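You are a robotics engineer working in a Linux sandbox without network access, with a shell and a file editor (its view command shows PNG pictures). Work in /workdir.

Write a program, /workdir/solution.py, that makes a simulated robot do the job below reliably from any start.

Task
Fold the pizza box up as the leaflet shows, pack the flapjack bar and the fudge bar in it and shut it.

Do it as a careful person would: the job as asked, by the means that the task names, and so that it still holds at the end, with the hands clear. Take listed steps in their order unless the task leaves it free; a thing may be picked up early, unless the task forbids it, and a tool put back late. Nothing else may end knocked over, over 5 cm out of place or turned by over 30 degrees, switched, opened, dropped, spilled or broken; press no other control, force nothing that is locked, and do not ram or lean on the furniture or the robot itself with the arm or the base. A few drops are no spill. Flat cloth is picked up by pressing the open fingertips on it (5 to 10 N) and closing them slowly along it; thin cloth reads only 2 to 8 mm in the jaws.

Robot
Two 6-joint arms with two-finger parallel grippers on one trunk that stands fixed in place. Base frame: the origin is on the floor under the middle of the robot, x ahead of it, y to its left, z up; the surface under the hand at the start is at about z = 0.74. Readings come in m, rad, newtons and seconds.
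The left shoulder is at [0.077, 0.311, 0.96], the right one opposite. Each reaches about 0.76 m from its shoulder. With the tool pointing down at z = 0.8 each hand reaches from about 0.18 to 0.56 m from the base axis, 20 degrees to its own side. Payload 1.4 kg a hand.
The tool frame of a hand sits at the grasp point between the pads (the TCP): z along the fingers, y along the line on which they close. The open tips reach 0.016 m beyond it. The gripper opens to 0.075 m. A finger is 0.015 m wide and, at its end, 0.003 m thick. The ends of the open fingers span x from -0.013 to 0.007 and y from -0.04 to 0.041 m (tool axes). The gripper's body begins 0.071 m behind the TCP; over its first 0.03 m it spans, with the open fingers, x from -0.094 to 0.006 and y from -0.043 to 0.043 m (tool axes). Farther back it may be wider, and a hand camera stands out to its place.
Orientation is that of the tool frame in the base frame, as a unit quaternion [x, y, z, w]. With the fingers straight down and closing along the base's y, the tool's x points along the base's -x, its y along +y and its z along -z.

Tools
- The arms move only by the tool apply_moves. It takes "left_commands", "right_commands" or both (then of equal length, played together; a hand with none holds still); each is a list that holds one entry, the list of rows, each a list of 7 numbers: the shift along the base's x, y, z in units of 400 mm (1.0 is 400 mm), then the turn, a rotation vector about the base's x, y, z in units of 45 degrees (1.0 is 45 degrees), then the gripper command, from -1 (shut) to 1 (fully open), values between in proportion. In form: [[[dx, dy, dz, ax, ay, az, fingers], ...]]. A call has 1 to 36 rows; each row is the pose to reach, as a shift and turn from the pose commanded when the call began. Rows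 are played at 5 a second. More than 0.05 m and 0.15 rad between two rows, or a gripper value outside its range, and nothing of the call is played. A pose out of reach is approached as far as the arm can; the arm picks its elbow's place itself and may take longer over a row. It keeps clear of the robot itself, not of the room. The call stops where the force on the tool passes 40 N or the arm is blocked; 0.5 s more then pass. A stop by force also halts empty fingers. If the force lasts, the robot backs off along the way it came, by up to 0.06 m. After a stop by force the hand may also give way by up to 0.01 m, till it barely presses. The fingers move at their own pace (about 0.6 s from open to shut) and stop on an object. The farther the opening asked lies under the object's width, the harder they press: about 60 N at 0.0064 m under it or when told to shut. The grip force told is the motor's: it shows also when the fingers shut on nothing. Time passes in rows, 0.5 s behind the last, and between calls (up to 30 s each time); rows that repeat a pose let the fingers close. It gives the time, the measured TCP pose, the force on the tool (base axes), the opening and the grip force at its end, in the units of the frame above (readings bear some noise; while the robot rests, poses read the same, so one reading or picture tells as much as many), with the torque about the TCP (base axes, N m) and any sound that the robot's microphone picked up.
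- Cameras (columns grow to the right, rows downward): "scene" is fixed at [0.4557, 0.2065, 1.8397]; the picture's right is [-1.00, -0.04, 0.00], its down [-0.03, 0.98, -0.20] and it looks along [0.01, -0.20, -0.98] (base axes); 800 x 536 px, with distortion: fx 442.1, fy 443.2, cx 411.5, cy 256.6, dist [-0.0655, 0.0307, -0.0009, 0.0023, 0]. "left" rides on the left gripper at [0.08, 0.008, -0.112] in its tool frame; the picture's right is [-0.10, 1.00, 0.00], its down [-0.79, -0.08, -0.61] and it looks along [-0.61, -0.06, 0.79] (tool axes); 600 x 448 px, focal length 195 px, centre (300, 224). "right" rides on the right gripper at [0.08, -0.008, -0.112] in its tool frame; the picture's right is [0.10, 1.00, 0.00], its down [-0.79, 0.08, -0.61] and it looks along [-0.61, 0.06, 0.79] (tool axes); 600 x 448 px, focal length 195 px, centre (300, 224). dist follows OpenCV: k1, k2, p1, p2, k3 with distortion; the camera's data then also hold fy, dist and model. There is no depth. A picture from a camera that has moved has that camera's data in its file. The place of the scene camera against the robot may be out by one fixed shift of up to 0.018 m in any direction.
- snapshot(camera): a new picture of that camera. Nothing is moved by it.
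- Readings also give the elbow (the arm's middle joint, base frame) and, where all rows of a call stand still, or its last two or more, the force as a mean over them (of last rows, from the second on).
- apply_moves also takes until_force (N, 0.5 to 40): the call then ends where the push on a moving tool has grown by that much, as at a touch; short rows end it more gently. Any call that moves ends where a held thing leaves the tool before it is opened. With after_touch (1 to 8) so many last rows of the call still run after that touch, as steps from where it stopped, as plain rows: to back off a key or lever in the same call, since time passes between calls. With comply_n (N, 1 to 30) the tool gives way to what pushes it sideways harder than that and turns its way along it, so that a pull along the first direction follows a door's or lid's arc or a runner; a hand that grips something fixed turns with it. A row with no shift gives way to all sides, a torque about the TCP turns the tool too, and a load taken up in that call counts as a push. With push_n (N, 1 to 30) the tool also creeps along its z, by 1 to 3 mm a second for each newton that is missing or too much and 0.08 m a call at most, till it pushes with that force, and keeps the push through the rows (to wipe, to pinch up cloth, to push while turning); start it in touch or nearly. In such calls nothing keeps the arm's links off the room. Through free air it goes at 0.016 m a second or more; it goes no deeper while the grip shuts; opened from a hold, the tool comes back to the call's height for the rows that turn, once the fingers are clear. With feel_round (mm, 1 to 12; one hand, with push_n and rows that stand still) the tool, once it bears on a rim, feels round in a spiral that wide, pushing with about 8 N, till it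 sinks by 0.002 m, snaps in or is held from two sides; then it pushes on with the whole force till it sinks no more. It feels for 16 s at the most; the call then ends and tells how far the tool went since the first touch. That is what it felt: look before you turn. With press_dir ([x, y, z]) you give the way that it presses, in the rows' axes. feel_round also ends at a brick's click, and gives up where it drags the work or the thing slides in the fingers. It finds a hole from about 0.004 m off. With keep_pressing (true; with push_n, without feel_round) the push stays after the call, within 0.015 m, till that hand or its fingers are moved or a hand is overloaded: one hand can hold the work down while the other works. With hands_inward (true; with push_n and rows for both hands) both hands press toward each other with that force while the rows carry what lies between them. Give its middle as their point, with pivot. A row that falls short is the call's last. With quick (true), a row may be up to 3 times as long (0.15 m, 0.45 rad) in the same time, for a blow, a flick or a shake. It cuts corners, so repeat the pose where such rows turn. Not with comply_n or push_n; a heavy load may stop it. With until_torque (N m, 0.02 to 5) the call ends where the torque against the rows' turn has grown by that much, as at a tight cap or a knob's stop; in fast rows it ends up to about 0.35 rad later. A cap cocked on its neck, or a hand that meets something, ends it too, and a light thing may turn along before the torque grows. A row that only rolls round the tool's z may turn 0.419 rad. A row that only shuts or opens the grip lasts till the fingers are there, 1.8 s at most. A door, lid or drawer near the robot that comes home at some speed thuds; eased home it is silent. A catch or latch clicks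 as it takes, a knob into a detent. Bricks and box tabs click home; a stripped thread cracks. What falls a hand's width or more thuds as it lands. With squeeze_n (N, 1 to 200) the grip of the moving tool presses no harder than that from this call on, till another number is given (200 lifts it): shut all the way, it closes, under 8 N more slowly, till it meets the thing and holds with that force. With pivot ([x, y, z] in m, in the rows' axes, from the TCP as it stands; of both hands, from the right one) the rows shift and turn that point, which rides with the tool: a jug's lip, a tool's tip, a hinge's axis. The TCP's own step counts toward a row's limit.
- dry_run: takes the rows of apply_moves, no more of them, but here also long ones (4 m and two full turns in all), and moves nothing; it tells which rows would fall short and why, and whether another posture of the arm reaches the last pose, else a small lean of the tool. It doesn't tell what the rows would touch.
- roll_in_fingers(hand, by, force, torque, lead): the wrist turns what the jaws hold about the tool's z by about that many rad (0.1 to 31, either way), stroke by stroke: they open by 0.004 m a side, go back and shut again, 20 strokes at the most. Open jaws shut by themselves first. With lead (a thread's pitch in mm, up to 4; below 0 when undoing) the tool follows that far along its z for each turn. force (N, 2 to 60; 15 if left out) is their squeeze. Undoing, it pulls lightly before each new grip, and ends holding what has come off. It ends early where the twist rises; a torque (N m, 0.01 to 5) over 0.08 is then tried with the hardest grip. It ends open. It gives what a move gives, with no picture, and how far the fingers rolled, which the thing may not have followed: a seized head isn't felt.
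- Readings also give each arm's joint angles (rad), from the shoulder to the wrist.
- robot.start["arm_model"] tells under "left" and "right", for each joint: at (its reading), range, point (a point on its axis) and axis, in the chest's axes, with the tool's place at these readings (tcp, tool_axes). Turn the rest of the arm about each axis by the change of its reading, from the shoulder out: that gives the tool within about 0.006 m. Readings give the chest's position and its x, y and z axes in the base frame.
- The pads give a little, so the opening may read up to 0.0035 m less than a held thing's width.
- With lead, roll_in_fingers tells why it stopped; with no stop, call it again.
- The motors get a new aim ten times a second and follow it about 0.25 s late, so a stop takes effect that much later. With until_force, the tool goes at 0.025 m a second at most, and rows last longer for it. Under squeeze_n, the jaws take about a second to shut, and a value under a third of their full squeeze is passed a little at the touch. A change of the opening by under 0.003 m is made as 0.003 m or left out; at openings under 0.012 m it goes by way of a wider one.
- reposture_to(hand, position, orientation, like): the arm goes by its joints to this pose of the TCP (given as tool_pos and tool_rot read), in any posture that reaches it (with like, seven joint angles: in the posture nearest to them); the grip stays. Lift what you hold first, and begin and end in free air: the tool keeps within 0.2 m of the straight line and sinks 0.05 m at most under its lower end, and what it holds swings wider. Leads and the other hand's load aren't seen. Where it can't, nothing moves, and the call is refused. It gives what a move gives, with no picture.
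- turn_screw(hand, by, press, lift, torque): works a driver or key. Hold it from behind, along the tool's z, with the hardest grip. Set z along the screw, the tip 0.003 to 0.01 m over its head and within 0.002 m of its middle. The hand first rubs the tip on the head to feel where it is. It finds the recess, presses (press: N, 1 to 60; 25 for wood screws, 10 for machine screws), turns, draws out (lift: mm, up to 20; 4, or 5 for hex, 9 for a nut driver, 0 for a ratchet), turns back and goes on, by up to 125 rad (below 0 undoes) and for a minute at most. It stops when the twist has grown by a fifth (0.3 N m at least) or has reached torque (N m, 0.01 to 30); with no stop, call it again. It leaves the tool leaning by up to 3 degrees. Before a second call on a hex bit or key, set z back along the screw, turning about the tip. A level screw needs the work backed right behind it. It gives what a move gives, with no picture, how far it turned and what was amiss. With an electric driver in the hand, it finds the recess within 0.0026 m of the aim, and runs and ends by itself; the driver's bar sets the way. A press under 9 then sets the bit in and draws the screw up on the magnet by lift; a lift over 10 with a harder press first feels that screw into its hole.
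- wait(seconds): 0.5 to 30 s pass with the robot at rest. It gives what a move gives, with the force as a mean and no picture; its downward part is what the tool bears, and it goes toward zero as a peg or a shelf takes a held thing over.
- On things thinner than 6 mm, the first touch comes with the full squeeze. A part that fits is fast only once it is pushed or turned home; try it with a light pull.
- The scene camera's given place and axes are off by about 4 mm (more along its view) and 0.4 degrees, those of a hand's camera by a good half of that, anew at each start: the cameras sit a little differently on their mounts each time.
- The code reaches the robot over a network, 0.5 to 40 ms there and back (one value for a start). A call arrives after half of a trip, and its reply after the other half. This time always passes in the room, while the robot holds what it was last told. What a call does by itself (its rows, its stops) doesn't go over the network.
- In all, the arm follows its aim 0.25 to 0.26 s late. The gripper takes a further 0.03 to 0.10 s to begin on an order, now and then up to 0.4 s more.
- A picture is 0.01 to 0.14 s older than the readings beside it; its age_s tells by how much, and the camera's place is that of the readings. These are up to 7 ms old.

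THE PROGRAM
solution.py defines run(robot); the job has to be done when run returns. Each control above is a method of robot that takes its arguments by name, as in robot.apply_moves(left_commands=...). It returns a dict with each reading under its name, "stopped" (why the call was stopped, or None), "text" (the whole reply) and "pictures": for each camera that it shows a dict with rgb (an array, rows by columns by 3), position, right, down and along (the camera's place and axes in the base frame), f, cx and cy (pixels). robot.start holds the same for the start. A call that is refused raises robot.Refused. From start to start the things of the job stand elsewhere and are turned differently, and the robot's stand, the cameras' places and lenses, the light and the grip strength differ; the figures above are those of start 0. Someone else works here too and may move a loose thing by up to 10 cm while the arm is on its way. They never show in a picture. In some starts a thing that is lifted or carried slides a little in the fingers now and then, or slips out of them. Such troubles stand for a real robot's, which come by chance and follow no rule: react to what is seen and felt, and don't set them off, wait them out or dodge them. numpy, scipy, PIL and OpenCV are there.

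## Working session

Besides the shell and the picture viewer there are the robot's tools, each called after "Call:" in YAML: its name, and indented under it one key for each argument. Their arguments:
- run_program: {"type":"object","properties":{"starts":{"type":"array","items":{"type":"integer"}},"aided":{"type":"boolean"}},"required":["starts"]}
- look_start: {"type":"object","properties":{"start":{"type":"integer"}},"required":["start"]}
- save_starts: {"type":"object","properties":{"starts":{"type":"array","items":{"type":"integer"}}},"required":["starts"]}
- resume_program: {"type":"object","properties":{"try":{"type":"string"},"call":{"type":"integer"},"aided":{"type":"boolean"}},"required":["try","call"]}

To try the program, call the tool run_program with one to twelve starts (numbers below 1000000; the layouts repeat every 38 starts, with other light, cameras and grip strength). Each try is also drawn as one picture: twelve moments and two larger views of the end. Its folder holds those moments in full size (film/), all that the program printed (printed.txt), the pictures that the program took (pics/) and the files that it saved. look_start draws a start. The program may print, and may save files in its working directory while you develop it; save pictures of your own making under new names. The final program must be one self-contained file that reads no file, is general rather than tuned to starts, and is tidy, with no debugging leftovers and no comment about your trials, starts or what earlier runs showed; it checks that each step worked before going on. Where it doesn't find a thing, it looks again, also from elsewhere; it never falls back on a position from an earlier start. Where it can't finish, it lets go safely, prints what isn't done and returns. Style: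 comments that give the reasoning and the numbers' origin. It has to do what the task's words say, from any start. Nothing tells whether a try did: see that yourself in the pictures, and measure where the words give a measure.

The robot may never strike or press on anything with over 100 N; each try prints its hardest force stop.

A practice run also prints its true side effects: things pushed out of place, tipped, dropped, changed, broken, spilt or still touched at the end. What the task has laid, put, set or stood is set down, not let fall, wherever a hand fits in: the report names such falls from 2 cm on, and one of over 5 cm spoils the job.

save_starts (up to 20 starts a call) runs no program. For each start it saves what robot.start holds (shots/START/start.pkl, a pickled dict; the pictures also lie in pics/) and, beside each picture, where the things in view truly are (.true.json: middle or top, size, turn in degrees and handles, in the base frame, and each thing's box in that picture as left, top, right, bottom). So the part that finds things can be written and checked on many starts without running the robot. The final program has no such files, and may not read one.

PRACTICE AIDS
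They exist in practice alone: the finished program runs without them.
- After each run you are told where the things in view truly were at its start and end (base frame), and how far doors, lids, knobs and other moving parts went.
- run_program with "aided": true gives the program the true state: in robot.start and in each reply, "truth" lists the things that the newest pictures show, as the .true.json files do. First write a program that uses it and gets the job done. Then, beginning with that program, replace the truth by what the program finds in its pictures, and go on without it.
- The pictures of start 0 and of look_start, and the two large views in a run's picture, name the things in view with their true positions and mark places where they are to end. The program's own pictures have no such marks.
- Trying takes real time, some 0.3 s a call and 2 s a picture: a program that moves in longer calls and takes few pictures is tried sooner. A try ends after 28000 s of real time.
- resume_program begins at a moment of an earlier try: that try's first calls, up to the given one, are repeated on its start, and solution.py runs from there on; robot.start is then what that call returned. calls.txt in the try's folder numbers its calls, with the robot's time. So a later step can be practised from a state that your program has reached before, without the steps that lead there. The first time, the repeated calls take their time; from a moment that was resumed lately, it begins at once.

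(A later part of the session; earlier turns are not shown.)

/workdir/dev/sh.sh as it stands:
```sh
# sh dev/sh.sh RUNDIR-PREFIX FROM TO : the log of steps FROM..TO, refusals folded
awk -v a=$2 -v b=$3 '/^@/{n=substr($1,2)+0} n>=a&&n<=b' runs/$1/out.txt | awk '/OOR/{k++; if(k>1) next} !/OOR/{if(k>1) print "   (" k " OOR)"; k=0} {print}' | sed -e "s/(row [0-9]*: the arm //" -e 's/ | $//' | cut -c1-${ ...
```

Call:
run_program:
  starts: [140,141,142,143,144,145,146,147,148,149]
  aided: false

```text
start 140: the program ran to its end; ended at 1331 s after 556 calls; force stops 2, the hardest at 40 N; side effects: none; picture: runs/116_start140/film.png
truly, at the start (base frame, m): pizza box middle [0.404, -0.175, 0.741], turned 175.0 degrees; flapjack bar middle [0.431, 0.183, 0.748], turned 121.0 degrees; pizza box inside top [0.404, -0.176, 0.743], turned 175.0 degrees; fudge bar middle [0.575, 0.191, 0.748], turned 79.0 degrees; pizza box right lid wing middle [0.28, -0.399, 0.741], turned to 0.0 degrees (shut 90.0, open 0.0); pizza box lid flap middle [0.372, -0.513, 0.741], turned to 0.0 degrees (shut 90.0, open 0.0); pizza box lid middle [0.382, -0.405, 0.741], turned to 0.0 degrees (shut 90.0, open 0.0); pizza box right back ear middle [0.281, -0.281, 0.741], turned to 0.0 degrees (shut 90.0, open 0.0); pizza box back wall middle [0.393, -0.292, 0.741], turned to -0.0 degrees (shut 90.0, open 0.0); pizza box left lid wing middle [0.484, -0.418, 0.741], turned to 0.0 degrees (shut 90.0, open 0.0); pizza box left back ear middle [0.506, -0.302, 0.741], turned to 0.0 degrees (shut 90.0, open 0.0); pizza box right side middle [0.292, -0.164, 0.741], turned to -0.0 degrees (shut 90.0, open 0.0); pizza box left side middle [0.517, -0.185, 0.741], turned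 to 0.0 degrees (shut 90.0, open 0.0)
truly, at the end (base frame, m): pizza box middle [0.447, -0.025, 0.741], turned 180.0 degrees; flapjack bar middle [0.411, -0.031, 0.751], turned 93.0 degrees; pizza box inside top [0.447, -0.027, 0.743], turned 180.0 degrees; fudge bar middle [0.48, -0.03, 0.751], turned -89.0 degrees; pizza box right back ear middle [0.389, -0.108, 0.768], turned to 99.9 degrees (shut 90.0, open 0.0); pizza box back wall middle [0.447, -0.117, 0.768], turned to 88.9 degrees (shut 90.0, open 0.0); pizza box wall top middle [0.447, 0.063, 0.795], turned to 78.4 degrees (shut 90.0, open 0.0); pizza box right lid wing middle [0.365, -0.028, 0.771], turned to 88.6 degrees (shut 90.0, open 0.0); pizza box right side middle [0.361, -0.025, 0.768], turned to 89.9 degrees (shut 90.0, open 0.0); pizza box front wall middle [0.447, 0.067, 0.768], turned to 89.6 degrees (shut 90.0, open 0.0); pizza box inner wall middle [0.447, 0.06, 0.77], turned to 100.6 degrees (shut 90.0, open 0.0); pizza box lid middle [0.447, -0.031, 0.792], turned to 92.7 degrees (shut 90.0, open 0.0); pizza box lid flap middle [0.447, 0.056, 0.768], turned to 87.3 degrees (shut 90.0, open 0.0)
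truly, parts that move: pizza box right lid wing turns from 90 (shut) to 0 (open) degrees: 0 at the start, 0 to 152.6 on the way, 88.6 at the end; pizza box lid flap turns from 90 (shut) to 0 (open) degrees: 0 at the start, 0 to 137.7 on the way, 87.3 at the end; pizza box lid turns from 90 (shut) to 0 (open) degrees: 0 at the start, -4.6 to 92.7 on the way, 92.7 at the end; pizza box right back ear turns from 90 (shut) to 0 (open) degrees: 0 at the start, -17.6 to 172 on the way, 99.9 at the end; pizza box back wall turns from 90 (shut) to 0 (open) degrees: -0 at the start, -0.7 to 90.8 on the way, 88.9 at the end; pizza box left lid wing turns from 90 (shut) to 0 (open) degrees: 0 at the start, 0 to 152.5 on the way, 88.1 at the end; pizza box left back ear turns from 90 (shut) to 0 (open) degrees: 0 at the start, -8.8 to 169.1 on the way, 97.1 at the end; pizza box right side turns from 90 (shut) to 0 (open) degrees: -0 at the start, -0 to 142.6 on the way, 89.9 at the end
The box is folded, packed and shut.

start 141: the program ran to its end; ended at 1531 s after 629 calls; force stops 2, the hardest at 40 N; side effects: none; picture: runs/116_start141/film.png
truly, at the start (base frame, m): pizza box middle [0.403, -0.056, 0.741], turned 145.0 degrees; flapjack bar middle [0.604, 0.123, 0.748], turned 158.0 degrees; pizza box inside top [0.402, -0.058, 0.743], turned 145.0 degrees; fudge bar middle [0.723, 0.187, 0.748], turned 107.0 degrees; pizza box back wall middle [0.334, -0.153, 0.741], turned to -0.0 degrees (shut 90.0, open 0.0); pizza box right back ear middle [0.243, -0.087, 0.741], turned to 0.0 degrees (shut 90.0, open 0.0); pizza box lid middle [0.269, -0.245, 0.741], turned to 0.0 degrees (shut 90.0, open 0.0); pizza box right lid wing middle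 [0.183, -0.189, 0.741], turned to 0.0 degrees (shut 90.0, open 0.0); pizza box left back ear middle [0.427, -0.218, 0.741], turned to 0.0 degrees (shut 90.0, open 0.0); pizza box right side middle [0.31, 0.009, 0.741], turned to 0.0 degrees (shut 90.0, open 0.0); pizza box left lid wing middle [0.351, -0.307, 0.741], turned to 0.0 degrees (shut 90.0, open 0.0); pizza box left side middle [0.495, -0.122, 0.741], turned to 0.0 degrees (shut 90.0, open 0.0); pizza box lid flap middle [0.207, -0.334, 0.741], turned to 0.0 degrees (shut 90.0, open 0.0); pizza box front wall middle [0.471, 0.04, 0.741], turned to -0.0 degrees (shut 90.0, open 0.0); pizza box right front ear middle [0.378, 0.105, 0.741], turned to -0.0 degrees (shut 90.0, open 0.0); pizza box wall top middle [0.488, 0.065, 0.741], turned to -0.0 degrees (shut 90.0, open 0.0)
truly, at the end (base frame, m): pizza box middle [0.464, -0.03, 0.741], turned 178.0 degrees; flapjack bar middle [0.466, 0.003, 0.751], turned 178.0 degrees; pizza box inside top [0.464, -0.032, 0.743], turned 178.0 degrees; fudge bar middle [0.469, -0.066, 0.751], turned 178.0 degrees; pizza box right back ear middle [0.404, -0.116, 0.768], turned to 91.2 degrees (shut 90.0, open 0.0); pizza box back wall middle [0.461, -0.122, 0.768], turned to 88.7 degrees (shut 90.0, open 0.0); pizza box wall top middle [0.466, 0.058, 0.795], turned to 79.0 degrees (shut 90.0, open 0.0); pizza box front wall middle [0.466, 0.062, 0.768], turned to 89.6 degrees (shut 90.0, open 0.0); pizza box inner wall middle [0.466, 0.055, 0.77], turned to 100.1 degrees (shut 90.0, open 0.0); pizza box right lid wing middle [0.382, -0.031, 0.77], turned to 89.9 degrees (shut 90.0, open 0.0); pizza box right side middle [0.377, -0.028, 0.768], turned to 89.6 degrees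 (shut 90.0, open 0.0); pizza box lid flap middle [0.466, 0.05, 0.766], turned to 86.5 degrees (shut 90.0, open 0.0); pizza box lid middle [0.464, -0.036, 0.791], turned to 93.5 degrees (shut 90.0, open 0.0)
truly, parts that move: pizza box back wall turns from 90 (shut) to 0 (open) degrees: -0 at the start, -0.9 to 90.5 on the way, 88.7 at the end; pizza box right back ear turns from 90 (shut) to 0 (open) degrees: 0 at the start, -6.9 to 165.3 on the way, 91.2 at the end; pizza box lid turns from 90 (shut) to 0 (open) degrees: 0 at the start, -6.5 to 93.5 on the way, 93.5 at the end; pizza box right lid wing turns from 90 (shut) to 0 (open) degrees: 0 at the start, 0 to 160.1 on the way, 89.9 at the end; pizza box left back ear turns from 90 (shut) to 0 (open) degrees: 0 at the start, -14.1 to 172 on the way, 92 at the end; pizza box right side turns from 90 (shut) to 0 (open) degrees: 0 at the start, 0 to 138 on the way, 89.6 at the end; pizza box left lid wing turns from 90 (shut) to 0 (open) degrees: 0 at the start, 0 to 154.3 on the way, 88.1 at the end; pizza box left side turns from 90 (shut) to 0 (open) degrees: 0 at the start, 0 to 141.5 on the way, 89.7 at the end
The box is folded, packed and shut.

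start 142: the program ran to its end; ended at 1563 s after 634 calls; force stops 3, the hardest at 44 N; side effects: none; picture: runs/116_start142/film.png
truly, at the start (base frame, m): pizza box middle [0.397, -0.239, 0.741], turned 145.0 degrees; flapjack bar middle [0.535, 0.074, 0.748], turned 81.0 degrees; pizza box inside top [0.396, -0.24, 0.743], turned 145.0 degrees; fudge bar middle [0.677, -0.158, 0.748], turned 107.0 degrees; pizza box right back ear middle [0.237, -0.27, 0.741], turned to 0.0 degrees (shut 90.0, open 0.0); pizza box back wall middle [0.329, -0.336, 0.741], turned to -0.0 degrees (shut 90.0, open 0.0); pizza box right side middle [0.305, -0.174, 0.741], turned to 0.0 degrees (shut 90.0, open 0.0); pizza box right lid wing middle [0.178, -0.372, 0.741], turned to 0.0 degrees (shut 90.0, open 0.0); pizza box lid middle [0.264, -0.428, 0.741], turned to 0.0 degrees (shut 90.0, open 0.0); pizza box left back ear middle [0.422, -0.4, 0.741], turned to 0.0 degrees (shut 90.0, open 0.0); pizza box right front ear middle [0.372, -0.078, 0.741], turned to -0.0 degrees (shut 90.0, open 0.0); pizza box left side middle [0.49, -0.304, 0.741], turned to 0.0 degrees (shut 90.0, open 0.0); pizza box front wall middle [0.465, -0.142, 0.741], turned to -0.0 degrees (shut 90.0, open 0.0); pizza box left lid wing middle [0.346, -0.49, 0.741], turned to 0.0 degrees (shut 90.0, open 0.0); pizza box wall top middle [0.482, -0.118, 0.741], turned to -0.0 degrees (shut 90.0, open 0.0); pizza box inner wall middle [0.499, -0.094, 0.741], turned to -0.0 degrees (shut 90.0, open 0.0)
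truly, at the end (base frame, m): pizza box middle [0.443, -0.028, 0.741], turned -179.0 degrees; flapjack bar middle [0.478, -0.038, 0.751], turned 94.0 degrees; pizza box inside top [0.443, -0.03, 0.743], turned -179.0 degrees; fudge bar middle [0.405, -0.029, 0.751], turned -91.0 degrees; leaflet middle [0.56, -0.519, 0.873], turned -136.0 degrees; pizza box right back ear middle [0.386, -0.113, 0.768], turned to 97.5 degrees (shut 90.0, open 0.0); pizza box back wall middle [0.444, -0.12, 0.768], turned to 89.4 degrees (shut 90.0, open 0.0); pizza box wall top middle [0.442, 0.06, 0.795], turned to 85.6 degrees (shut 90.0, open 0.0); pizza box right lid wing middle [0.36, -0.032, 0.77], turned to 89.1 degrees (shut 90.0, open 0.0); pizza box right side middle [0.356, -0.029, 0.768], turned to 89.8 degrees (shut 90.0, open 0.0); pizza box front wall middle [0.442, 0.063, 0.768], turned to 89.5 degrees (shut 90.0, open 0.0); pizza box inner wall middle [0.442, 0.056, 0.769], turned to 93.6 degrees (shut 90.0, open 0.0); pizza box lid flap middle [0.442, 0.053, 0.766], turned to 87.3 degrees (shut 90.0, open 0.0); pizza box lid middle [0.443, -0.034, 0.791], turned to 92.8 degrees (shut 90.0, open 0.0)
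truly, parts that move: pizza box right back ear turns from 90 (shut) to 0 (open) degrees: 0 at the start, -8.9 to 169.9 on the way, 97.5 at the end; pizza box back wall turns from 90 (shut) to 0 (open) degrees: -0 at the start, -1.9 to 90.6 on the way, 89.4 at the end; pizza box right side turns from 90 (shut) to 0 (open) degrees: 0 at the start, 0 to 139.8 on the way, 89.8 at the end; pizza box right lid wing turns from 90 (shut) to 0 (open) degrees: 0 at the start, 0 to 151.8 on the way, 89.1 at the end; pizza box lid turns from 90 (shut) to 0 (open) degrees: 0 at the start, -5.2 to 92.8 on the way, 92.8 at the end; pizza box left back ear turns from 90 (shut) to 0 (open) degrees: 0 at the start, -17.8 to 160 on the way, 92.8 at the end; pizza box right front ear turns from 90 (shut) to 0 (open) degrees: -0 at the start, -8.9 to 147.9 on the way, 89.6 at the end; pizza box left side turns from 90 (shut) to 0 (open) degrees: 0 at the start, 0 to 142.7 on the way, 89.6 at the end
The box is folded, packed and shut.

start 143: the program ran to its end; ended at 1549 s after 614 calls; force stops 1, the hardest at 40 N; side effects: none; picture: runs/116_start143/film.png
truly, at the start (base frame, m): pizza box middle [0.406, -0.162, 0.741], turned 153.0 degrees; flapjack bar middle [0.417, 0.118, 0.748], turned -122.0 degrees; pizza box inside top [0.405, -0.164, 0.743], turned 153.0 degrees; fudge bar middle [0.642, 0.001, 0.748], turned -149.0 degrees; pizza box back wall middle [0.352, -0.268, 0.741], turned to -0.0 degrees (shut 90.0, open 0.0); pizza box right back ear middle [0.252, -0.216, 0.741], turned to 0.0 degrees (shut 90.0, open 0.0); pizza box right side middle [0.305, -0.111, 0.741], turned to 0.0 degrees (shut 90.0, open 0.0); pizza box lid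 middle [0.301, -0.369, 0.741], turned to 0.0 degrees (shut 90.0, open 0.0); pizza box left back ear middle [0.453, -0.318, 0.741], turned to 0.0 degrees (shut 90.0, open 0.0); pizza box right lid wing middle [0.208, -0.325, 0.741], turned to 0.0 degrees (shut 90.0, open 0.0); pizza box left side middle [0.507, -0.214, 0.741], turned to 0.0 degrees (shut 90.0, open 0.0); pizza box front wall middle [0.459, -0.057, 0.741], turned to -0.0 degrees (shut 90.0, open 0.0); pizza box left lid wing middle [0.391, -0.418, 0.741], turned to 0.0 degrees (shut 90.0, open 0.0); pizza box right front ear middle [0.358, -0.007, 0.741], turned to -0.0 degrees (shut 90.0, open 0.0); pizza box wall top middle [0.473, -0.03, 0.741], turned to -0.0 degrees (shut 90.0, open 0.0); pizza box left front ear middle [0.56, -0.109, 0.741], turned to -0.0 degrees (shut 90.0, open 0.0)
truly, at the end (base frame, m): pizza box middle [0.441, 0.018, 0.741], turned 179.0 degrees; flapjack bar middle [0.442, 0.05, 0.751], turned 1.0 degrees; pizza box inside top [0.44, 0.016, 0.743], turned 179.0 degrees; fudge bar middle [0.445, -0.018, 0.751], turned -177.0 degrees; leaflet middle [0.539, -0.466, 0.873], turned -132.0 degrees; pizza box wall top middle [0.442, 0.106, 0.795], turned to 80.0 degrees (shut 90.0, open 0.0); pizza box front wall middle [0.442, 0.11, 0.768], turned to 89.6 degrees (shut 90.0, open 0.0); pizza box inner wall middle [0.442, 0.102, 0.77], turned to 99.1 degrees (shut 90.0, open 0.0); pizza box lid flap middle [0.442, 0.098, 0.769], turned to 87.2 degrees (shut 90.0, open 0.0); pizza box right back ear middle [0.382, -0.069, 0.768], turned to 91.2 degrees (shut 90.0, open 0.0); pizza box back wall middle [0.439, -0.075, 0.768], turned to 88.3 degrees (shut 90.0, open 0.0);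 pizza box right side middle [0.354, 0.019, 0.768], turned to 89.6 degrees (shut 90.0, open 0.0); pizza box right lid wing middle [0.359, 0.016, 0.772], turned to 90.3 degrees (shut 90.0, open 0.0); pizza box lid middle [0.44, 0.011, 0.793], turned to 92.7 degrees (shut 90.0, open 0.0)
truly, parts that move: pizza box back wall turns from 90 (shut) to 0 (open) degrees: -0 at the start, -1 to 90.6 on the way, 88.3 at the end; pizza box right back ear turns from 90 (shut) to 0 (open) degrees: 0 at the start, -5.9 to 166.8 on the way, 91.2 at the end; pizza box right side turns from 90 (shut) to 0 (open) degrees: 0 at the start, 0 to 138.1 on the way, 89.6 at the end; pizza box lid turns from 90 (shut) to 0 (open) degrees: 0 at the start, -7.1 to 92.7 on the way, 92.7 at the end; pizza box left back ear turns from 90 (shut) to 0 (open) degrees: 0 at the start, -14.2 to 169.7 on the way, 94.7 at the end; pizza box right lid wing turns from 90 (shut) to 0 (open) degrees: 0 at the start, 0 to 153.4 on the way, 90.3 at the end; pizza box left side turns from 90 (shut) to 0 (open) degrees: 0 at the start, 0 to 141.5 on the way, 89.8 at the end; pizza box front wall turns from 90 (shut) to 0 (open) degrees: -0 at the start, -0.2 to 91.9 on the way, 89.6 at the end
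The box is folded, packed and shut.

start 144: the program ran to its end; ended at 1616 s after 653 calls; force stops 2, the hardest at 41 N; side effects: none; picture: runs/116_start144/film.png
truly, at the start (base frame, m): pizza box middle [0.334, -0.205, 0.741], turned 115.0 degrees; flapjack bar middle [0.423, 0.124, 0.748], turned 145.0 degrees; pizza box inside top [0.332, -0.205, 0.743], turned 115.0 degrees; fudge bar middle [0.568, 0.081, 0.748], turned 155.0 degrees; pizza box right side middle [0.286, -0.102, 0.741], turned to 0.0 degrees (shut 90.0, open 0.0); pizza box right back ear middle [0.18, -0.151, 0.741], turned to 0.0 degrees (shut 90.0, open 0.0); pizza box back wall middle [0.226, -0.254, 0.741], turned to -0.0 degrees (shut 90.0, open 0.0); pizza box right front ear middle [0.393, -0.053, 0.741], turned to -0.0 degrees (shut 90.0, open 0.0); pizza box front wall middle [0.441, -0.155, 0.741], turned to -0.0 degrees (shut 90.0, open 0.0); pizza box wall top middle [0.468, -0.142, 0.741], turned to -0.0 degrees (shut 90.0, open 0.0); pizza box left side middle [0.381, -0.307, 0.741], turned to 0.0 degrees (shut 90.0, open 0.0); pizza box inner wall middle [0.495, -0.13, 0.741], turned to -0.0 degrees (shut 90.0, open 0.0); pizza box left back ear middle [0.274, -0.356, 0.741], turned to 0.0 degrees (shut 90.0, open 0.0); pizza box right lid wing middle [0.078, -0.209, 0.741], turned to 0.0 degrees (shut 90.0, open 0.0); pizza box left front ear middle [0.488, -0.258, 0.741], turned to -0.0 degrees (shut 90.0, open 0.0); pizza box lid middle [0.124, -0.301, 0.741], turned to 0.0 degrees (shut 90.0, open 0.0)
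truly, at the end (base frame, m): pizza box middle [0.424, 0.055, 0.741], turned 179.0 degrees; flapjack bar middle [0.422, 0.018, 0.751], turned 179.0 degrees; pizza box inside top [0.424, 0.053, 0.743], turned 179.0 degrees; fudge bar middle [0.429, 0.088, 0.751], turned 178.0 degrees; leaflet middle [0.455, -0.468, 0.873], turned -143.0 degrees; pizza box wall top middle [0.425, 0.143, 0.795], turned to 88.5 degrees (shut 90.0, open 0.0); pizza box front wall middle [0.425, 0.147, 0.768], turned to 89.5 degrees (shut 90.0, open 0.0); pizza box lid flap middle [0.425, 0.135, 0.768], turned to 86.2 degrees (shut 90.0, open 0.0); pizza box right side middle [0.337, 0.056, 0.768], turned to 89.6 degrees (shut 90.0, open 0.0); pizza box right lid wing middle [0.342, 0.051, 0.771], turned to 89.9 degrees (shut 90.0, open 0.0); pizza box right back ear middle [0.366, -0.033, 0.768], turned to 90.6 degrees (shut 90.0, open 0.0); pizza box lid middle [0.424, 0.048, 0.792], turned to 93.7 degrees (shut 90.0, open 0.0); pizza box back wall middle [0.423, -0.038, 0.768], turned to 87.8 degrees (shut 90.0, open 0.0)
truly, parts that move: pizza box right side turns from 90 (shut) to 0 (open) degrees: 0 at the start, 0 to 141.6 on the way, 89.6 at the end; pizza box right back ear turns from 90 (shut) to 0 (open) degrees: 0 at the start, -14.4 to 165.7 on the way, 90.6 at the end; pizza box back wall turns from 90 (shut) to 0 (open) degrees: -0 at the start, -1.1 to 90.5 on the way, 87.8 at the end; pizza box right front ear turns from 90 (shut) to 0 (open) degrees: -0 at the start, -14.5 to 150.1 on the way, 89.6 at the end; pizza box front wall turns from 90 (shut) to 0 (open) degrees: -0 at the start, -0 to 90.6 on the way, 89.5 at the end; pizza box wall top turns from 90 (shut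) to 0 (open) degrees: -0 at the start, -0 to 90 on the way, 88.5 at the end; pizza box left side turns from 90 (shut) to 0 (open) degrees: 0 at the start, 0 to 160.3 on the way, 89.6 at the end; pizza box inner wall turns from 90 (shut) to 0 (open) degrees: -0 at the start, -0 to 124.7 on the way, 90.7 at the end
The box is folded, packed and shut.

start 145: the program ran to its end; ended at 1255 s after 539 calls; force stops 1, the hardest at 40 N; side effects: none; picture: runs/116_start145/film.png
truly, at the start (base frame, m): pizza box middle [0.436, -0.156, 0.741], turned 109.0 degrees; flapjack bar middle [0.579, 0.079, 0.748], turned -151.0 degrees; pizza box inside top [0.434, -0.156, 0.743], turned 109.0 degrees; fudge bar middle [0.662, -0.033, 0.748], turned -43.0 degrees; pizza box back wall middle [0.324, -0.195, 0.741], turned to -0.0 degrees (shut 90.0, open 0.0); pizza box left back ear middle [0.362, -0.301, 0.741], turned to 0.0 degrees (shut 90.0, open 0.0); pizza box right back ear middle [0.288, -0.088, 0.741], turned to 0.0 degrees (shut 90.0, open 0.0); pizza box lid middle [0.217, -0.232, 0.741], turned to 0.0 degrees (shut 90.0, open 0.0); pizza box left side middle [0.473, -0.263, 0.741], turned to -0.0 degrees (shut 90.0, open 0.0); pizza box right side middle [0.399, -0.049, 0.741], turned to 0.0 degrees (shut 90.0, open 0.0); pizza box left lid wing middle [0.248, -0.33, 0.741], turned to 0.0 degrees (shut 90.0, open 0.0); pizza box right lid wing middle [0.18, -0.136, 0.741], turned to 0.0 degrees (shut 90.0, open 0.0); pizza box front wall middle [0.548, -0.117, 0.741], turned to -0.0 degrees (shut 90.0, open 0.0); pizza box left front ear middle [0.584, -0.224, 0.741], turned to -0.0 degrees (shut 90.0, open 0.0); pizza box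 wall top middle [0.576, -0.107, 0.741], turned to -0.0 degrees (shut 90.0, open 0.0); pizza box right front ear middle [0.51, -0.011, 0.741], turned to -0.0 degrees (shut 90.0, open 0.0)
truly, at the end (base frame, m): pizza box middle [0.465, 0.001, 0.741], turned -180.0 degrees; flapjack bar middle [0.47, 0.031, 0.751], turned 180.0 degrees; pizza box inside top [0.465, -0.001, 0.743], turned -180.0 degrees; fudge bar middle [0.473, -0.036, 0.751], turned 0.0 degrees; pizza box right back ear middle [0.408, -0.087, 0.768], turned to 90.2 degrees (shut 90.0, open 0.0); pizza box wall top middle [0.465, 0.09, 0.795], turned to 78.4 degrees (shut 90.0, open 0.0); pizza box front wall middle [0.465, 0.093, 0.768], turned to 89.6 degrees (shut 90.0, open 0.0); pizza box back wall middle [0.465, -0.091, 0.768], turned to 88.2 degrees (shut 90.0, open 0.0); pizza box inner wall middle [0.465, 0.086, 0.77], turned to 100.7 degrees (shut 90.0, open 0.0); leaflet middle [0.651, -0.434, 0.873], turned -114.0 degrees; pizza box lid flap middle [0.465, 0.081, 0.766], turned to 86.0 degrees (shut 90.0, open 0.0)
truly, parts that move: pizza box back wall turns from 90 (shut) to 0 (open) degrees: -0 at the start, -1 to 90.5 on the way, 88.2 at the end; pizza box left back ear turns from 90 (shut) to 0 (open) degrees: 0 at the start, -11.2 to 157 on the way, 90.4 at the end; pizza box right back ear turns from 90 (shut) to 0 (open) degrees: 0 at the start, -12.9 to 159.1 on the way, 90.2 at the end; pizza box lid turns from 90 (shut) to 0 (open) degrees: 0 at the start, -5 to 93.9 on the way, 93.9 at the end; pizza box left side turns from 90 (shut) to 0 (open) degrees: -0 at the start, -0 to 140.1 on the way, 89.6 at the end; pizza box right side turns from 90 (shut) to 0 (open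) degrees: 0 at the start, 0 to 140.9 on the way, 89.6 at the end; pizza box left lid wing turns from 90 (shut) to 0 (open) degrees: 0 at the start, 0 to 151 on the way, 88.1 at the end; pizza box right lid wing turns from 90 (shut) to 0 (open) degrees: 0 at the start, 0 to 148.4 on the way, 88.1 at the end
The box is folded, packed and shut.

start 146: the program ran to its end; ended at 1287 s after 535 calls; force stops 0; side effects: none; picture: runs/116_start146/film.png
truly, at the start (base frame, m): pizza box middle [0.399, -0.108, 0.741], turned 104.0 degrees; flapjack bar middle [0.511, 0.172, 0.748], turned 45.0 degrees; pizza box inside top [0.397, -0.109, 0.743], turned 104.0 degrees; fudge bar middle [0.67, 0.117, 0.748], turned -12.0 degrees; pizza box back wall middle [0.284, -0.137, 0.741], turned to -0.0 degrees (shut 90.0, open 0.0); pizza box right back ear middle [0.257, -0.027, 0.741], turned to 0.0 degrees (shut 90.0, open 0.0); pizza box right side middle [0.371, 0.001, 0.741], turned to 0.0 degrees (shut 90.0, open 0.0); pizza box left back ear middle [0.312, -0.247, 0.741], turned to 0.0 degrees (shut 90.0, open 0.0); pizza box left side middle [0.426, -0.218, 0.741], turned to -0.0 degrees (shut 90.0, open 0.0); pizza box lid middle [0.174, -0.164, 0.741], turned to 0.0 degrees (shut 90.0, open 0.0); pizza box right lid wing middle [0.146, -0.065, 0.741], turned to 0.0 degrees (shut 90.0, open 0.0); pizza box front wall middle [0.514, -0.08, 0.741], turned to -0.0 degrees (shut 90.0, open 0.0); pizza box right front ear middle [0.485, 0.03, 0.741], turned to -0.0 degrees (shut 90.0, open 0.0); pizza box left lid wing middle [0.196, -0.265, 0.741], turned to 0.0 degrees (shut 90.0, open 0.0); pizza box wall top middle [0.543, -0.073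, 0.741], turned to -0.0 degrees (shut 90.0, open 0.0); pizza box left front ear middle [0.54, -0.19, 0.741], turned to -0.0 degrees (shut 90.0, open 0.0)
truly, at the end (base frame, m): pizza box middle [0.438, 0.007, 0.741], turned 180.0 degrees; flapjack bar middle [0.469, 0.003, 0.751], turned 90.0 degrees; pizza box inside top [0.438, 0.006, 0.743], turned 180.0 degrees; fudge bar middle [0.403, 0.001, 0.751], turned -89.0 degrees; pizza box wall top middle [0.438, 0.096, 0.795], turned to 81.6 degrees (shut 90.0, open 0.0); pizza box right back ear middle [0.38, -0.08, 0.768], turned to 92.1 degrees (shut 90.0, open 0.0); pizza box front wall middle [0.438, 0.099, 0.768], turned to 89.5 degrees (shut 90.0, open 0.0); pizza box inner wall middle [0.438, 0.092, 0.769], turned to 97.5 degrees (shut 90.0, open 0.0); pizza box back wall middle [0.438, -0.085, 0.768], turned to 88.5 degrees (shut 90.0, open 0.0); pizza box lid flap middle [0.438, 0.088, 0.766], turned to 86.3 degrees (shut 90.0, open 0.0); pizza box right side middle [0.351, 0.007, 0.768], turned to 89.7 degrees (shut 90.0, open 0.0); pizza box right lid wing middle [0.355, 0.004, 0.77], turned to 88.4 degrees (shut 90.0, open 0.0)
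truly, parts that move: pizza box back wall turns from 90 (shut) to 0 (open) degrees: -0 at the start, -0.8 to 90.5 on the way, 88.5 at the end; pizza box right back ear turns from 90 (shut) to 0 (open) degrees: 0 at the start, -10.8 to 159.3 on the way, 92.1 at the end; pizza box right side turns from 90 (shut) to 0 (open) degrees: 0 at the start, 0 to 139.9 on the way, 89.7 at the end; pizza box left back ear turns from 90 (shut) to 0 (open) degrees: 0 at the start, -12.8 to 163.5 on the way, 92.1 at the end; pizza box left side turns from 90 (shut) to 0 (open) degrees: -0 at the start, -0 to 140.8 on the way, 89.7 at the end; pizza box lid turns from 90 (shut) to 0 (open) degrees: 0 at the start, -4.7 to 93.7 on the way, 93.7 at the end; pizza box right lid wing turns from 90 (shut) to 0 (open) degrees: 0 at the start, 0 to 149.7 on the way, 88.4 at the end; pizza box front wall turns from 90 (shut) to 0 (open) degrees: -0 at the start, -0.6 to 92.1 on the way, 89.5 at the end
The box is folded, packed and shut.

start 147: the program ran to its end; ended at 1406 s after 590 calls; force stops 0; side effects: none; picture: runs/116_start147/film.png
truly, at the start (base frame, m): pizza box middle [0.396, -0.158, 0.741], turned 116.0 degrees; flapjack bar middle [0.558, 0.104, 0.748], turned -144.0 degrees; pizza box inside top [0.395, -0.158, 0.743], turned 116.0 degrees; fudge bar middle [0.66, 0.07, 0.748], turned -165.0 degrees; pizza box back wall middle [0.29, -0.209, 0.741], turned to -0.0 degrees (shut 90.0, open 0.0); pizza box left back ear middle [0.339, -0.31, 0.741], turned to 0.0 degrees (shut 90.0, open 0.0); pizza box left side middle [0.445, -0.26, 0.741], turned to 0.0 degrees (shut 90.0, open 0.0); pizza box right back ear middle [0.242, -0.106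, 0.741], turned to 0.0 degrees (shut 90.0, open 0.0); pizza box lid middle [0.188, -0.257, 0.741], turned to 0.0 degrees (shut 90.0, open 0.0); pizza box right side middle [0.348, -0.055, 0.741], turned to 0.0 degrees (shut 90.0, open 0.0); pizza box left lid wing middle [0.229, -0.352, 0.741], turned to 0.0 degrees (shut 90.0, open 0.0); pizza box right lid wing middle [0.14, -0.166, 0.741], turned to 0.0 degrees (shut 90.0, open 0.0); pizza box front wall middle [0.503, -0.107, 0.741], turned to -0.0 degrees (shut 90.0, open 0.0); pizza box left front ear middle [0.551, -0.209, 0.741], turned to -0.0 degrees (shut 90.0, open 0.0); pizza box wall top middle [0.53, -0.094, 0.741], turned to -0.0 degrees (shut 90.0, open 0.0); pizza box right front ear middle [0.454, -0.005, 0.741], turned to -0.0 degrees (shut 90.0, open 0.0)
truly, at the end (base frame, m): pizza box middle [0.428, 0.04, 0.741], turned 173.0 degrees; flapjack bar middle [0.459, 0.033, 0.751], turned 81.0 degrees; pizza box inside top [0.427, 0.038, 0.743], turned 173.0 degrees; fudge bar middle [0.392, 0.04, 0.751], turned 82.0 degrees; pizza box wall top middle [0.439, 0.128, 0.795], turned to 81.1 degrees (shut 90.0, open 0.0); pizza box front wall middle [0.44, 0.131, 0.768], turned to 89.5 degrees (shut 90.0, open 0.0); pizza box inner wall middle [0.439, 0.124, 0.769], turned to 98.0 degrees (shut 90.0, open 0.0); pizza box lid flap middle [0.438, 0.12, 0.766], turned to 85.9 degrees (shut 90.0, open 0.0); pizza box right side middle [0.342, 0.051, 0.768], turned to 89.7 degrees (shut 90.0, open 0.0); pizza box right lid wing middle [0.346, 0.047, 0.77], turned to 89.3 degrees (shut 90.0, open 0.0); pizza box right back ear middle [0.359, -0.039, 0.768], turned to 91.6 degrees (shut 90.0, open 0.0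); leaflet middle [0.646, -0.302, 0.873], turned -137.0 degrees; pizza box back wall middle [0.416, -0.052, 0.768], turned to 88.1 degrees (shut 90.0, open 0.0); pizza box lid middle [0.427, 0.033, 0.791], turned to 94.0 degrees (shut 90.0, open 0.0)
truly, parts that move: pizza box back wall turns from 90 (shut) to 0 (open) degrees: -0 at the start, -0.9 to 90.6 on the way, 88.1 at the end; pizza box left back ear turns from 90 (shut) to 0 (open) degrees: 0 at the start, -19 to 166.6 on the way, 91.5 at the end; pizza box left side turns from 90 (shut) to 0 (open) degrees: 0 at the start, 0 to 143.2 on the way, 89.7 at the end; pizza box right back ear turns from 90 (shut) to 0 (open) degrees: 0 at the start, -11.4 to 168.1 on the way, 91.6 at the end; pizza box lid turns from 90 (shut) to 0 (open) degrees: 0 at the start, -4 to 94 on the way, 94 at the end; pizza box right side turns from 90 (shut) to 0 (open) degrees: 0 at the start, 0 to 140.2 on the way, 89.7 at the end; pizza box left lid wing turns from 90 (shut) to 0 (open) degrees: 0 at the start, -1.2 to 160.4 on the way, 90.4 at the end; pizza box right lid wing turns from 90 (shut) to 0 (open) degrees: 0 at the start, 0 to 157.5 on the way, 89.3 at the end
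The box is folded, packed and shut.

start 148: the program ran to its end; ended at 1432 s after 607 calls; force stops 1, the hardest at 40 N; side effects: none; picture: runs/116_start148/film.png
truly, at the start (base frame, m): pizza box middle [0.268, -0.172, 0.741], turned 151.0 degrees; flapjack bar middle [0.586, 0.119, 0.748], turned -119.0 degrees; pizza box inside top [0.267, -0.173, 0.743], turned 151.0 degrees; fudge bar middle [0.607, -0.099, 0.748], turned 18.0 degrees; pizza box left side middle [0.367, -0.226, 0.741], turned to 0.0 degrees (shut 90.0, open 0.0); pizza box left back ear middle [0.311, -0.329, 0.741], turned to 0.0 degrees (shut 90.0, open 0.0); pizza box back wall middle [0.211, -0.276, 0.741], turned to -0.0 degrees (shut 90.0, open 0.0); pizza box left front ear middle [0.424, -0.123, 0.741], turned to -0.0 degrees (shut 90.0, open 0.0); pizza box front wall middle [0.325, -0.068, 0.741], turned to -0.0 degrees (shut 90.0, open 0.0); pizza box right side middle [0.169, -0.118, 0.741], turned to 0.0 degrees (shut 90.0, open 0.0); pizza box wall top middle [0.339, -0.042, 0.741], turned to -0.0 degrees (shut 90.0, open 0.0); pizza box left lid wing middle [0.246, -0.427, 0.741], turned to 0.0 degrees (shut 90.0, open 0.0); pizza box right back ear middle [0.113, -0.221, 0.741], turned to 0.0 degrees (shut 90.0, open 0.0); pizza box lid middle [0.157, -0.375, 0.741], turned to 0.0 degrees (shut 90.0, open 0.0); pizza box inner wall middle [0.353, -0.016, 0.741], turned to -0.0 degrees (shut 90.0, open 0.0); leaflet middle [0.574, -0.401, 0.873], turned -133.0 degrees
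truly, at the end (base frame, m): pizza box middle [0.439, -0.02, 0.741], turned 173.0 degrees; flapjack bar middle [0.445, 0.01, 0.751], turned 171.0 degrees; fudge bar middle [0.437, -0.062, 0.751], turned -7.0 degrees; leaflet middle [0.574, -0.401, 0.873], turned -133.0 degrees; pizza box right back ear middle [0.371, -0.099, 0.768], turned to 94.3 degrees (shut 90.0, open 0.0); pizza box back wall middle [0.427, -0.112, 0.768], turned to 88.8 degrees (shut 90.0, open 0.0); pizza box wall top middle [0.449, 0.067, 0.795], turned to 78.4 degrees (shut 90.0, open 0.0); pizza box front wall middle [0.45, 0.071, 0.768], turned to 89.6 degrees (shut 90.0, open 0.0); pizza box inner wall middle [0.449, 0.064, 0.77], turned to 100.7 degrees (shut 90.0, open 0.0); pizza box lid flap middle [0.448, 0.06, 0.766], turned to 86.7 degrees (shut 90.0, open 0.0); pizza box right lid wing middle [0.356, -0.014, 0.77], turned to 88.8 degrees (shut 90.0, open 0.0); pizza box right side middle [0.353, -0.01, 0.768], turned to 89.7 degrees (shut 90.0, open 0.0); pizza box lid middle [0.438, -0.026, 0.791], turned to 93.3 degrees (shut 90.0, open 0.0)
truly, parts that move: pizza box left side turns from 90 (shut) to 0 (open) degrees: 0 at the start, 0 to 140 on the way, 89.6 at the end; pizza box left back ear turns from 90 (shut) to 0 (open) degrees: 0 at the start, -11.1 to 159.6 on the way, 91.4 at the end; pizza box back wall turns from 90 (shut) to 0 (open) degrees: -0 at the start, -0.6 to 90.6 on the way, 88.8 at the end; pizza box left front ear turns from 90 (shut) to 0 (open) degrees: -0 at the start, -11.1 to 143.8 on the way, 89.6 at the end; pizza box front wall turns from 90 (shut) to 0 (open) degrees: -0 at the start, -0.1 to 93.4 on the way, 89.6 at the end; pizza box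 right side turns from 90 (shut) to 0 (open) degrees: 0 at the start, 0 to 139.9 on the way, 89.7 at the end; pizza box wall top turns from 90 (shut) to 0 (open) degrees: -0 at the start, -0 to 79.9 on the way, 78.4 at the end; pizza box left lid wing turns from 90 (shut) to 0 (open) degrees: 0 at the start, 0 to 154.6 on the way, 92.2 at the end
The box is folded, packed and shut.

start 149: the program ran to its end; ended at 1628 s after 688 calls; force stops 3, the hardest at 40 N; side effects: none; picture: runs/116_start149/film.png
truly, at the start (base frame, m): pizza box middle [0.505, -0.211, 0.741], turned 168.0 degrees; flapjack bar middle [0.442, 0.086, 0.748], turned -58.0 degrees; pizza box inside top [0.505, -0.213, 0.743], turned 168.0 degrees; fudge bar middle [0.543, 0.187, 0.748], turned -178.0 degrees; pizza box right side middle [0.394, -0.189, 0.741], turned to 0.0 degrees (shut 90.0, open 0.0); pizza box right back ear middle [0.371, -0.304, 0.741], turned to 0.0 degrees (shut 90.0, open 0.0); pizza box back wall middle [0.481, -0.327, 0.741], turned to -0.0 degrees (shut 90.0, open 0.0); pizza box right front ear middle [0.418, -0.073, 0.741], turned to -0.0 degrees (shut 90.0, open 0.0); pizza box right lid wing middle [0.357, -0.421, 0.741], turned to 0.0 degrees (shut 90.0, open 0.0); pizza box lid middle [0.458, -0.438, 0.741], turned to 0.0 degrees (shut 90.0, open 0.0); pizza box front wall middle [0.529, -0.095, 0.741], turned to -0.0 degrees (shut 90.0, open 0.0); pizza box wall top middle [0.535, -0.066, 0.741], turned to -0.0 degrees (shut 90.0, open 0.0); pizza box inner wall middle [0.541, -0.037, 0.741], turned to -0.0 degrees (shut 90.0, open 0.0); pizza box left side middle [0.616, -0.234, 0.741], turned to 0.0 degrees (shut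 90.0, open 0.0); pizza box left back ear middle [0.592, -0.349, 0.741], turned to 0.0 degrees (shut 90.0, open 0.0); pizza box left lid wing middle [0.558, -0.462, 0.741], turned to 0.0 degrees (shut 90.0, open 0.0)
truly, at the end (base frame, m): pizza box middle [0.469, -0.004, 0.741], turned 178.0 degrees; flapjack bar middle [0.464, -0.04, 0.751], turned 178.0 degrees; pizza box inside top [0.469, -0.005, 0.743], turned 178.0 degrees; fudge bar middle [0.467, 0.028, 0.751], turned 178.0 degrees; pizza box right back ear middle [0.409, -0.09, 0.768], turned to 89.8 degrees (shut 90.0, open 0.0); pizza box wall top middle [0.472, 0.085, 0.795], turned to 78.2 degrees (shut 90.0, open 0.0); pizza box back wall middle [0.466, -0.096, 0.768], turned to 87.7 degrees (shut 90.0, open 0.0); pizza box front wall middle [0.472, 0.088, 0.768], turned to 89.6 degrees (shut 90.0, open 0.0); pizza box inner wall middle [0.472, 0.081, 0.77], turned to 100.8 degrees (shut 90.0, open 0.0); pizza box lid flap middle [0.472, 0.076, 0.766], turned to 85.4 degrees (shut 90.0, open 0.0); pizza box right lid wing middle [0.386, -0.005, 0.77], turned to 88.1 degrees (shut 90.0, open 0.0); pizza box right side middle [0.382, -0.001, 0.768], turned to 89.7 degrees (shut 90.0, open 0.0)
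truly, parts that move: pizza box right side turns from 90 (shut) to 0 (open) degrees: 0 at the start, 0 to 143.9 on the way, 89.7 at the end; pizza box right back ear turns from 90 (shut) to 0 (open) degrees: 0 at the start, -17 to 161.2 on the way, 89.8 at the end; pizza box back wall turns from 90 (shut) to 0 (open) degrees: -0 at the start, -0.2 to 90.5 on the way, 87.7 at the end; pizza box right front ear turns from 90 (shut) to 0 (open) degrees: -0 at the start, -16.8 to 152.3 on the way, 89.6 at the end; pizza box right lid wing turns from 90 (shut) to 0 (open) degrees: 0 at the start, 0 to 156.6 on the way, 88.1 at the end; pizza box lid turns from 90 (shut) to 0 (open) degrees: 0 at the start, -5.3 to 94.4 on the way, 94.4 at the end; pizza box front wall turns from 90 (shut) to 0 (open) degrees: -0 at the start, -0.2 to 92.4 on the way, 89.6 at the end; pizza box wall top turns from 90 (shut) to 0 (open) degrees: -0 at the start, -0 to 79.9 on the way, 78.2 at the end
The box is folded, packed and shut.
```

```bash
cd /workdir; cmp solution.py dev/solution_116.py && echo same; ls runs/116_start140 runs/116_start140/film; cat dev/tile.py dev/last.sh 2>/dev/null | head -40; for s in 140 141 142 143 144 145 146 147 148 149; do echo $s $(cat runs/116_start$s/printed.txt | tail -3); done
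```

```text
same
runs/116_start140:
calls.txt
film
film.png
pics
printed.txt
solution.py

runs/116_start140/film:
00_0s.png
01_33s.png
02_80s.png
03_124s.png
04_202s.png
05_288s.png
06_435s.png
07_616s.png
08_860s.png
09_1006s.png
10_1152s.png
11_1331s.png
import sys,cv2,numpy as np,os
# tile.py out cols scale files...
out,cols,sc=sys.argv[1],int(sys.argv[2]),float(sys.argv[3])
ims=[]
for f in sys.argv[4:]:
    im=cv2.imread(f); im=cv2.resize(im,None,fx=sc,fy=sc,interpolation=cv2.INTER_AREA if sc<1 else cv2.INTER_CUBIC)
    cv2.putText(im,os.path.basename(f)[:-4],(4,16),0,0.55,(0,255,255),1); ims.append(im)
H=max(i.shape[0] for i in ims);W=max(i.shape[1] for i in ims)
ims=[cv2.copyMakeBorder(i,0,H-i.shape[0],0,W-i.shape[1],0) for i in ims]
while len(ims)%cols: ims.append(np.zeros_like(ims[0]))
cv2.imwrite(out,np.vstack([np.hstack(ims[i:i+cols]) for i in range(0,len(ims),cols)]),[1,92])
# sh dev/last.sh N... : whole logs of these runs
for n in "$@"; do for d in runs/$n*; do echo == $d; sh dev/sh.sh $(basename $d) 1 99 ${W:-150} | grep -v '^  v[0-9]*[lr]  [0-9./]*  $'; done; done
140 The box is folded, packed and shut.
141 The box is folded, packed and shut.
142 The box is folded, packed and shut.
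143 The box is folded, packed and shut.
144 The box is folded, packed and shut.
145 The box is folded, packed and shut.
146 The box is folded, packed and shut.
147 The box is folded, packed and shut.
148 The box is folded, packed and shut.
149 The box is folded, packed and shut.
```

```bash
cd /workdir; python3 - <<'E'
import cv2,glob,numpy as np
ims=[]
for s in range(140,150):
    f=sorted(glob.glob(f'runs/116_start{s}/film/*.png'))[-1]; im=cv2.imread(f); im=cv2.resize(im,(560,int(560*im.shape[0]/im.shape[1])),interpolation=cv2.INTER_AREA)
    cv2.putText(im,str(s),(4,20),0,0.7,(0,255,255),2); ims.append(im)
H=max(i.shape[0] for i in ims); ims=[cv2.copyMakeBorder(i,0,H-i.shape[0],0,0,0) for i in ims]
ims+= [np.zeros_like(ims[0])]*2
cv2.imwrite('/tmp/ends116.png',np.vstack([np.hstack(ims[i:i+3]) for i in range(0,12,3)]))
E
cmp solution.py runs/116_start149/solution.py && echo "ran this file"; grep -n -i "start [0-9]\|trial\|earlier run\|debug" solution.py | head
```

```text
ran this file
```

View /tmp/ends116.png

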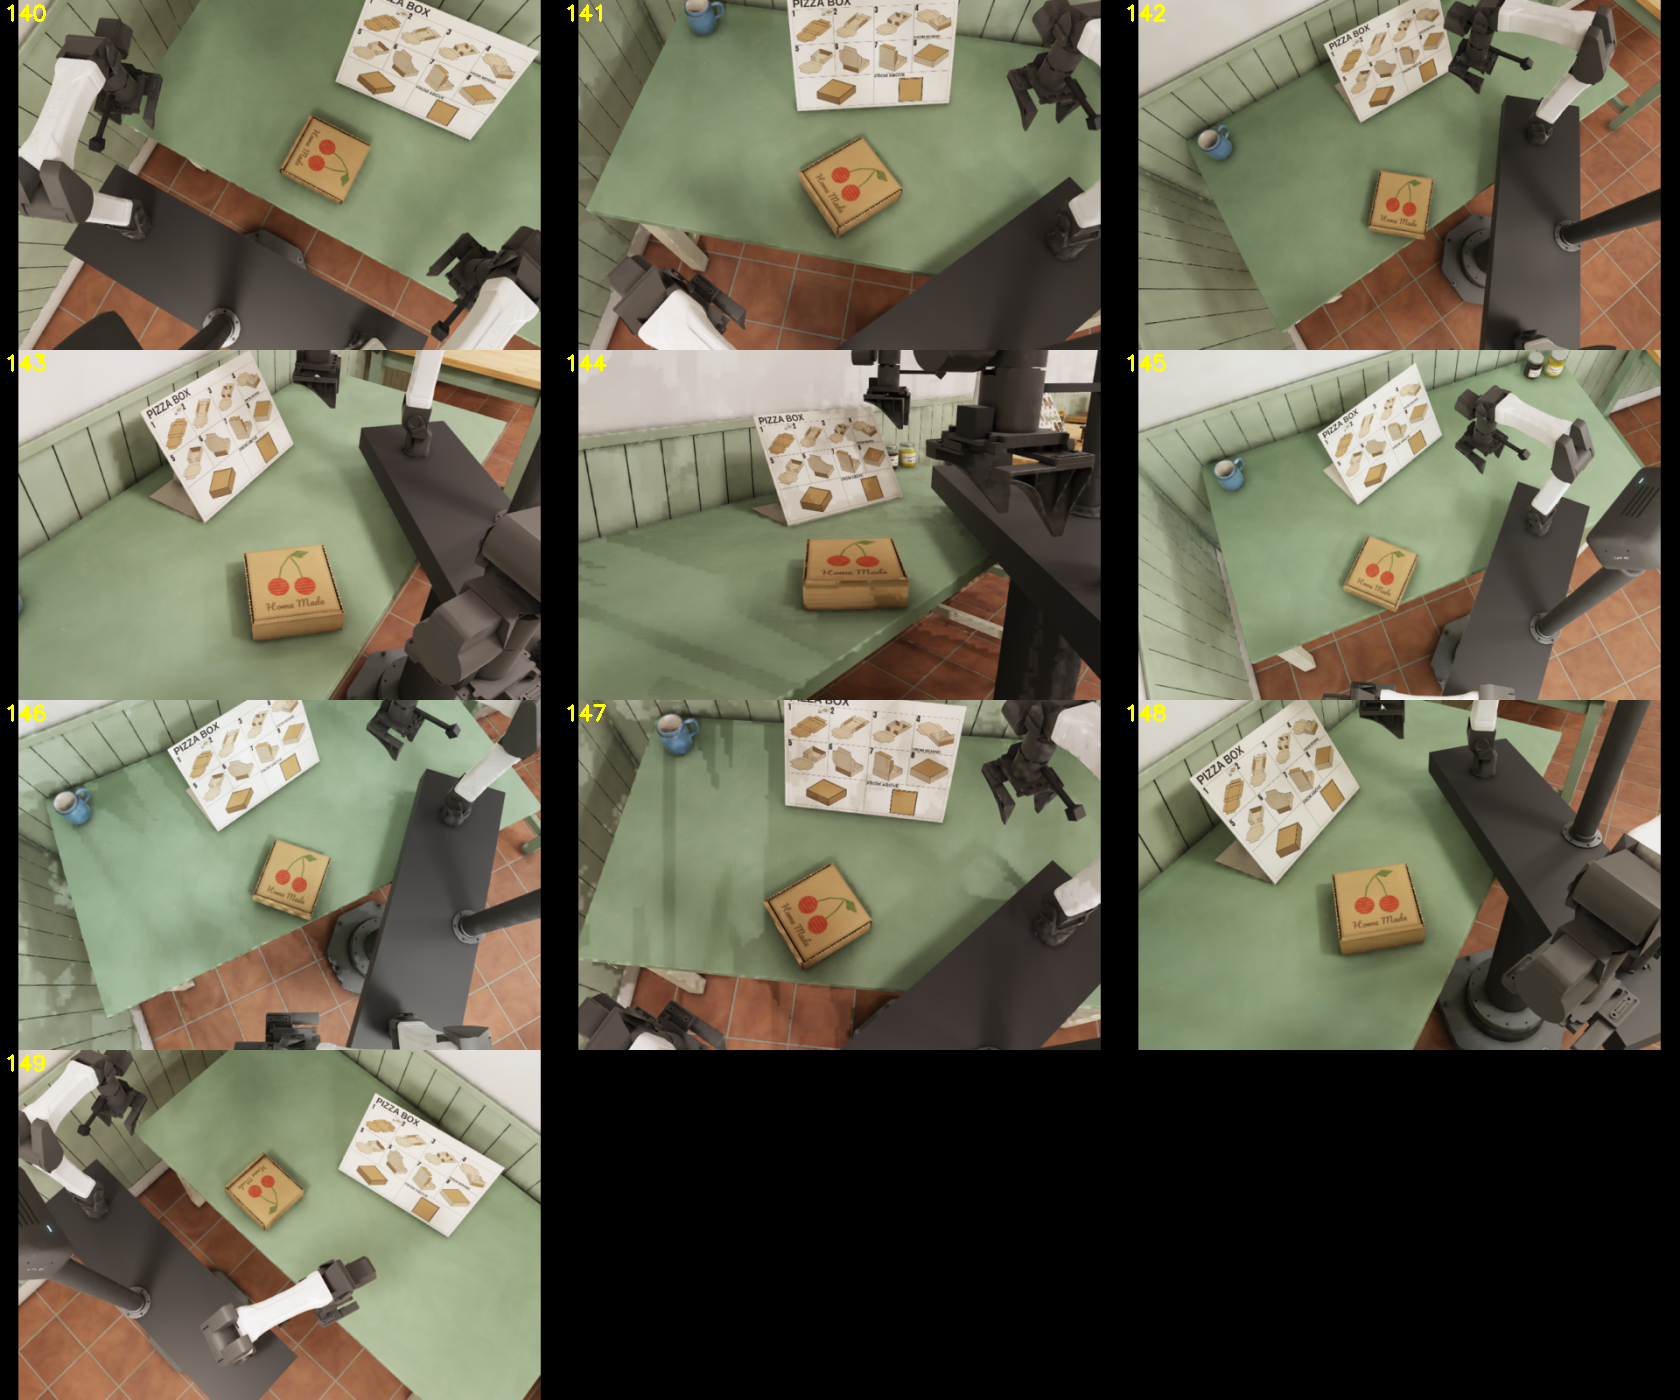

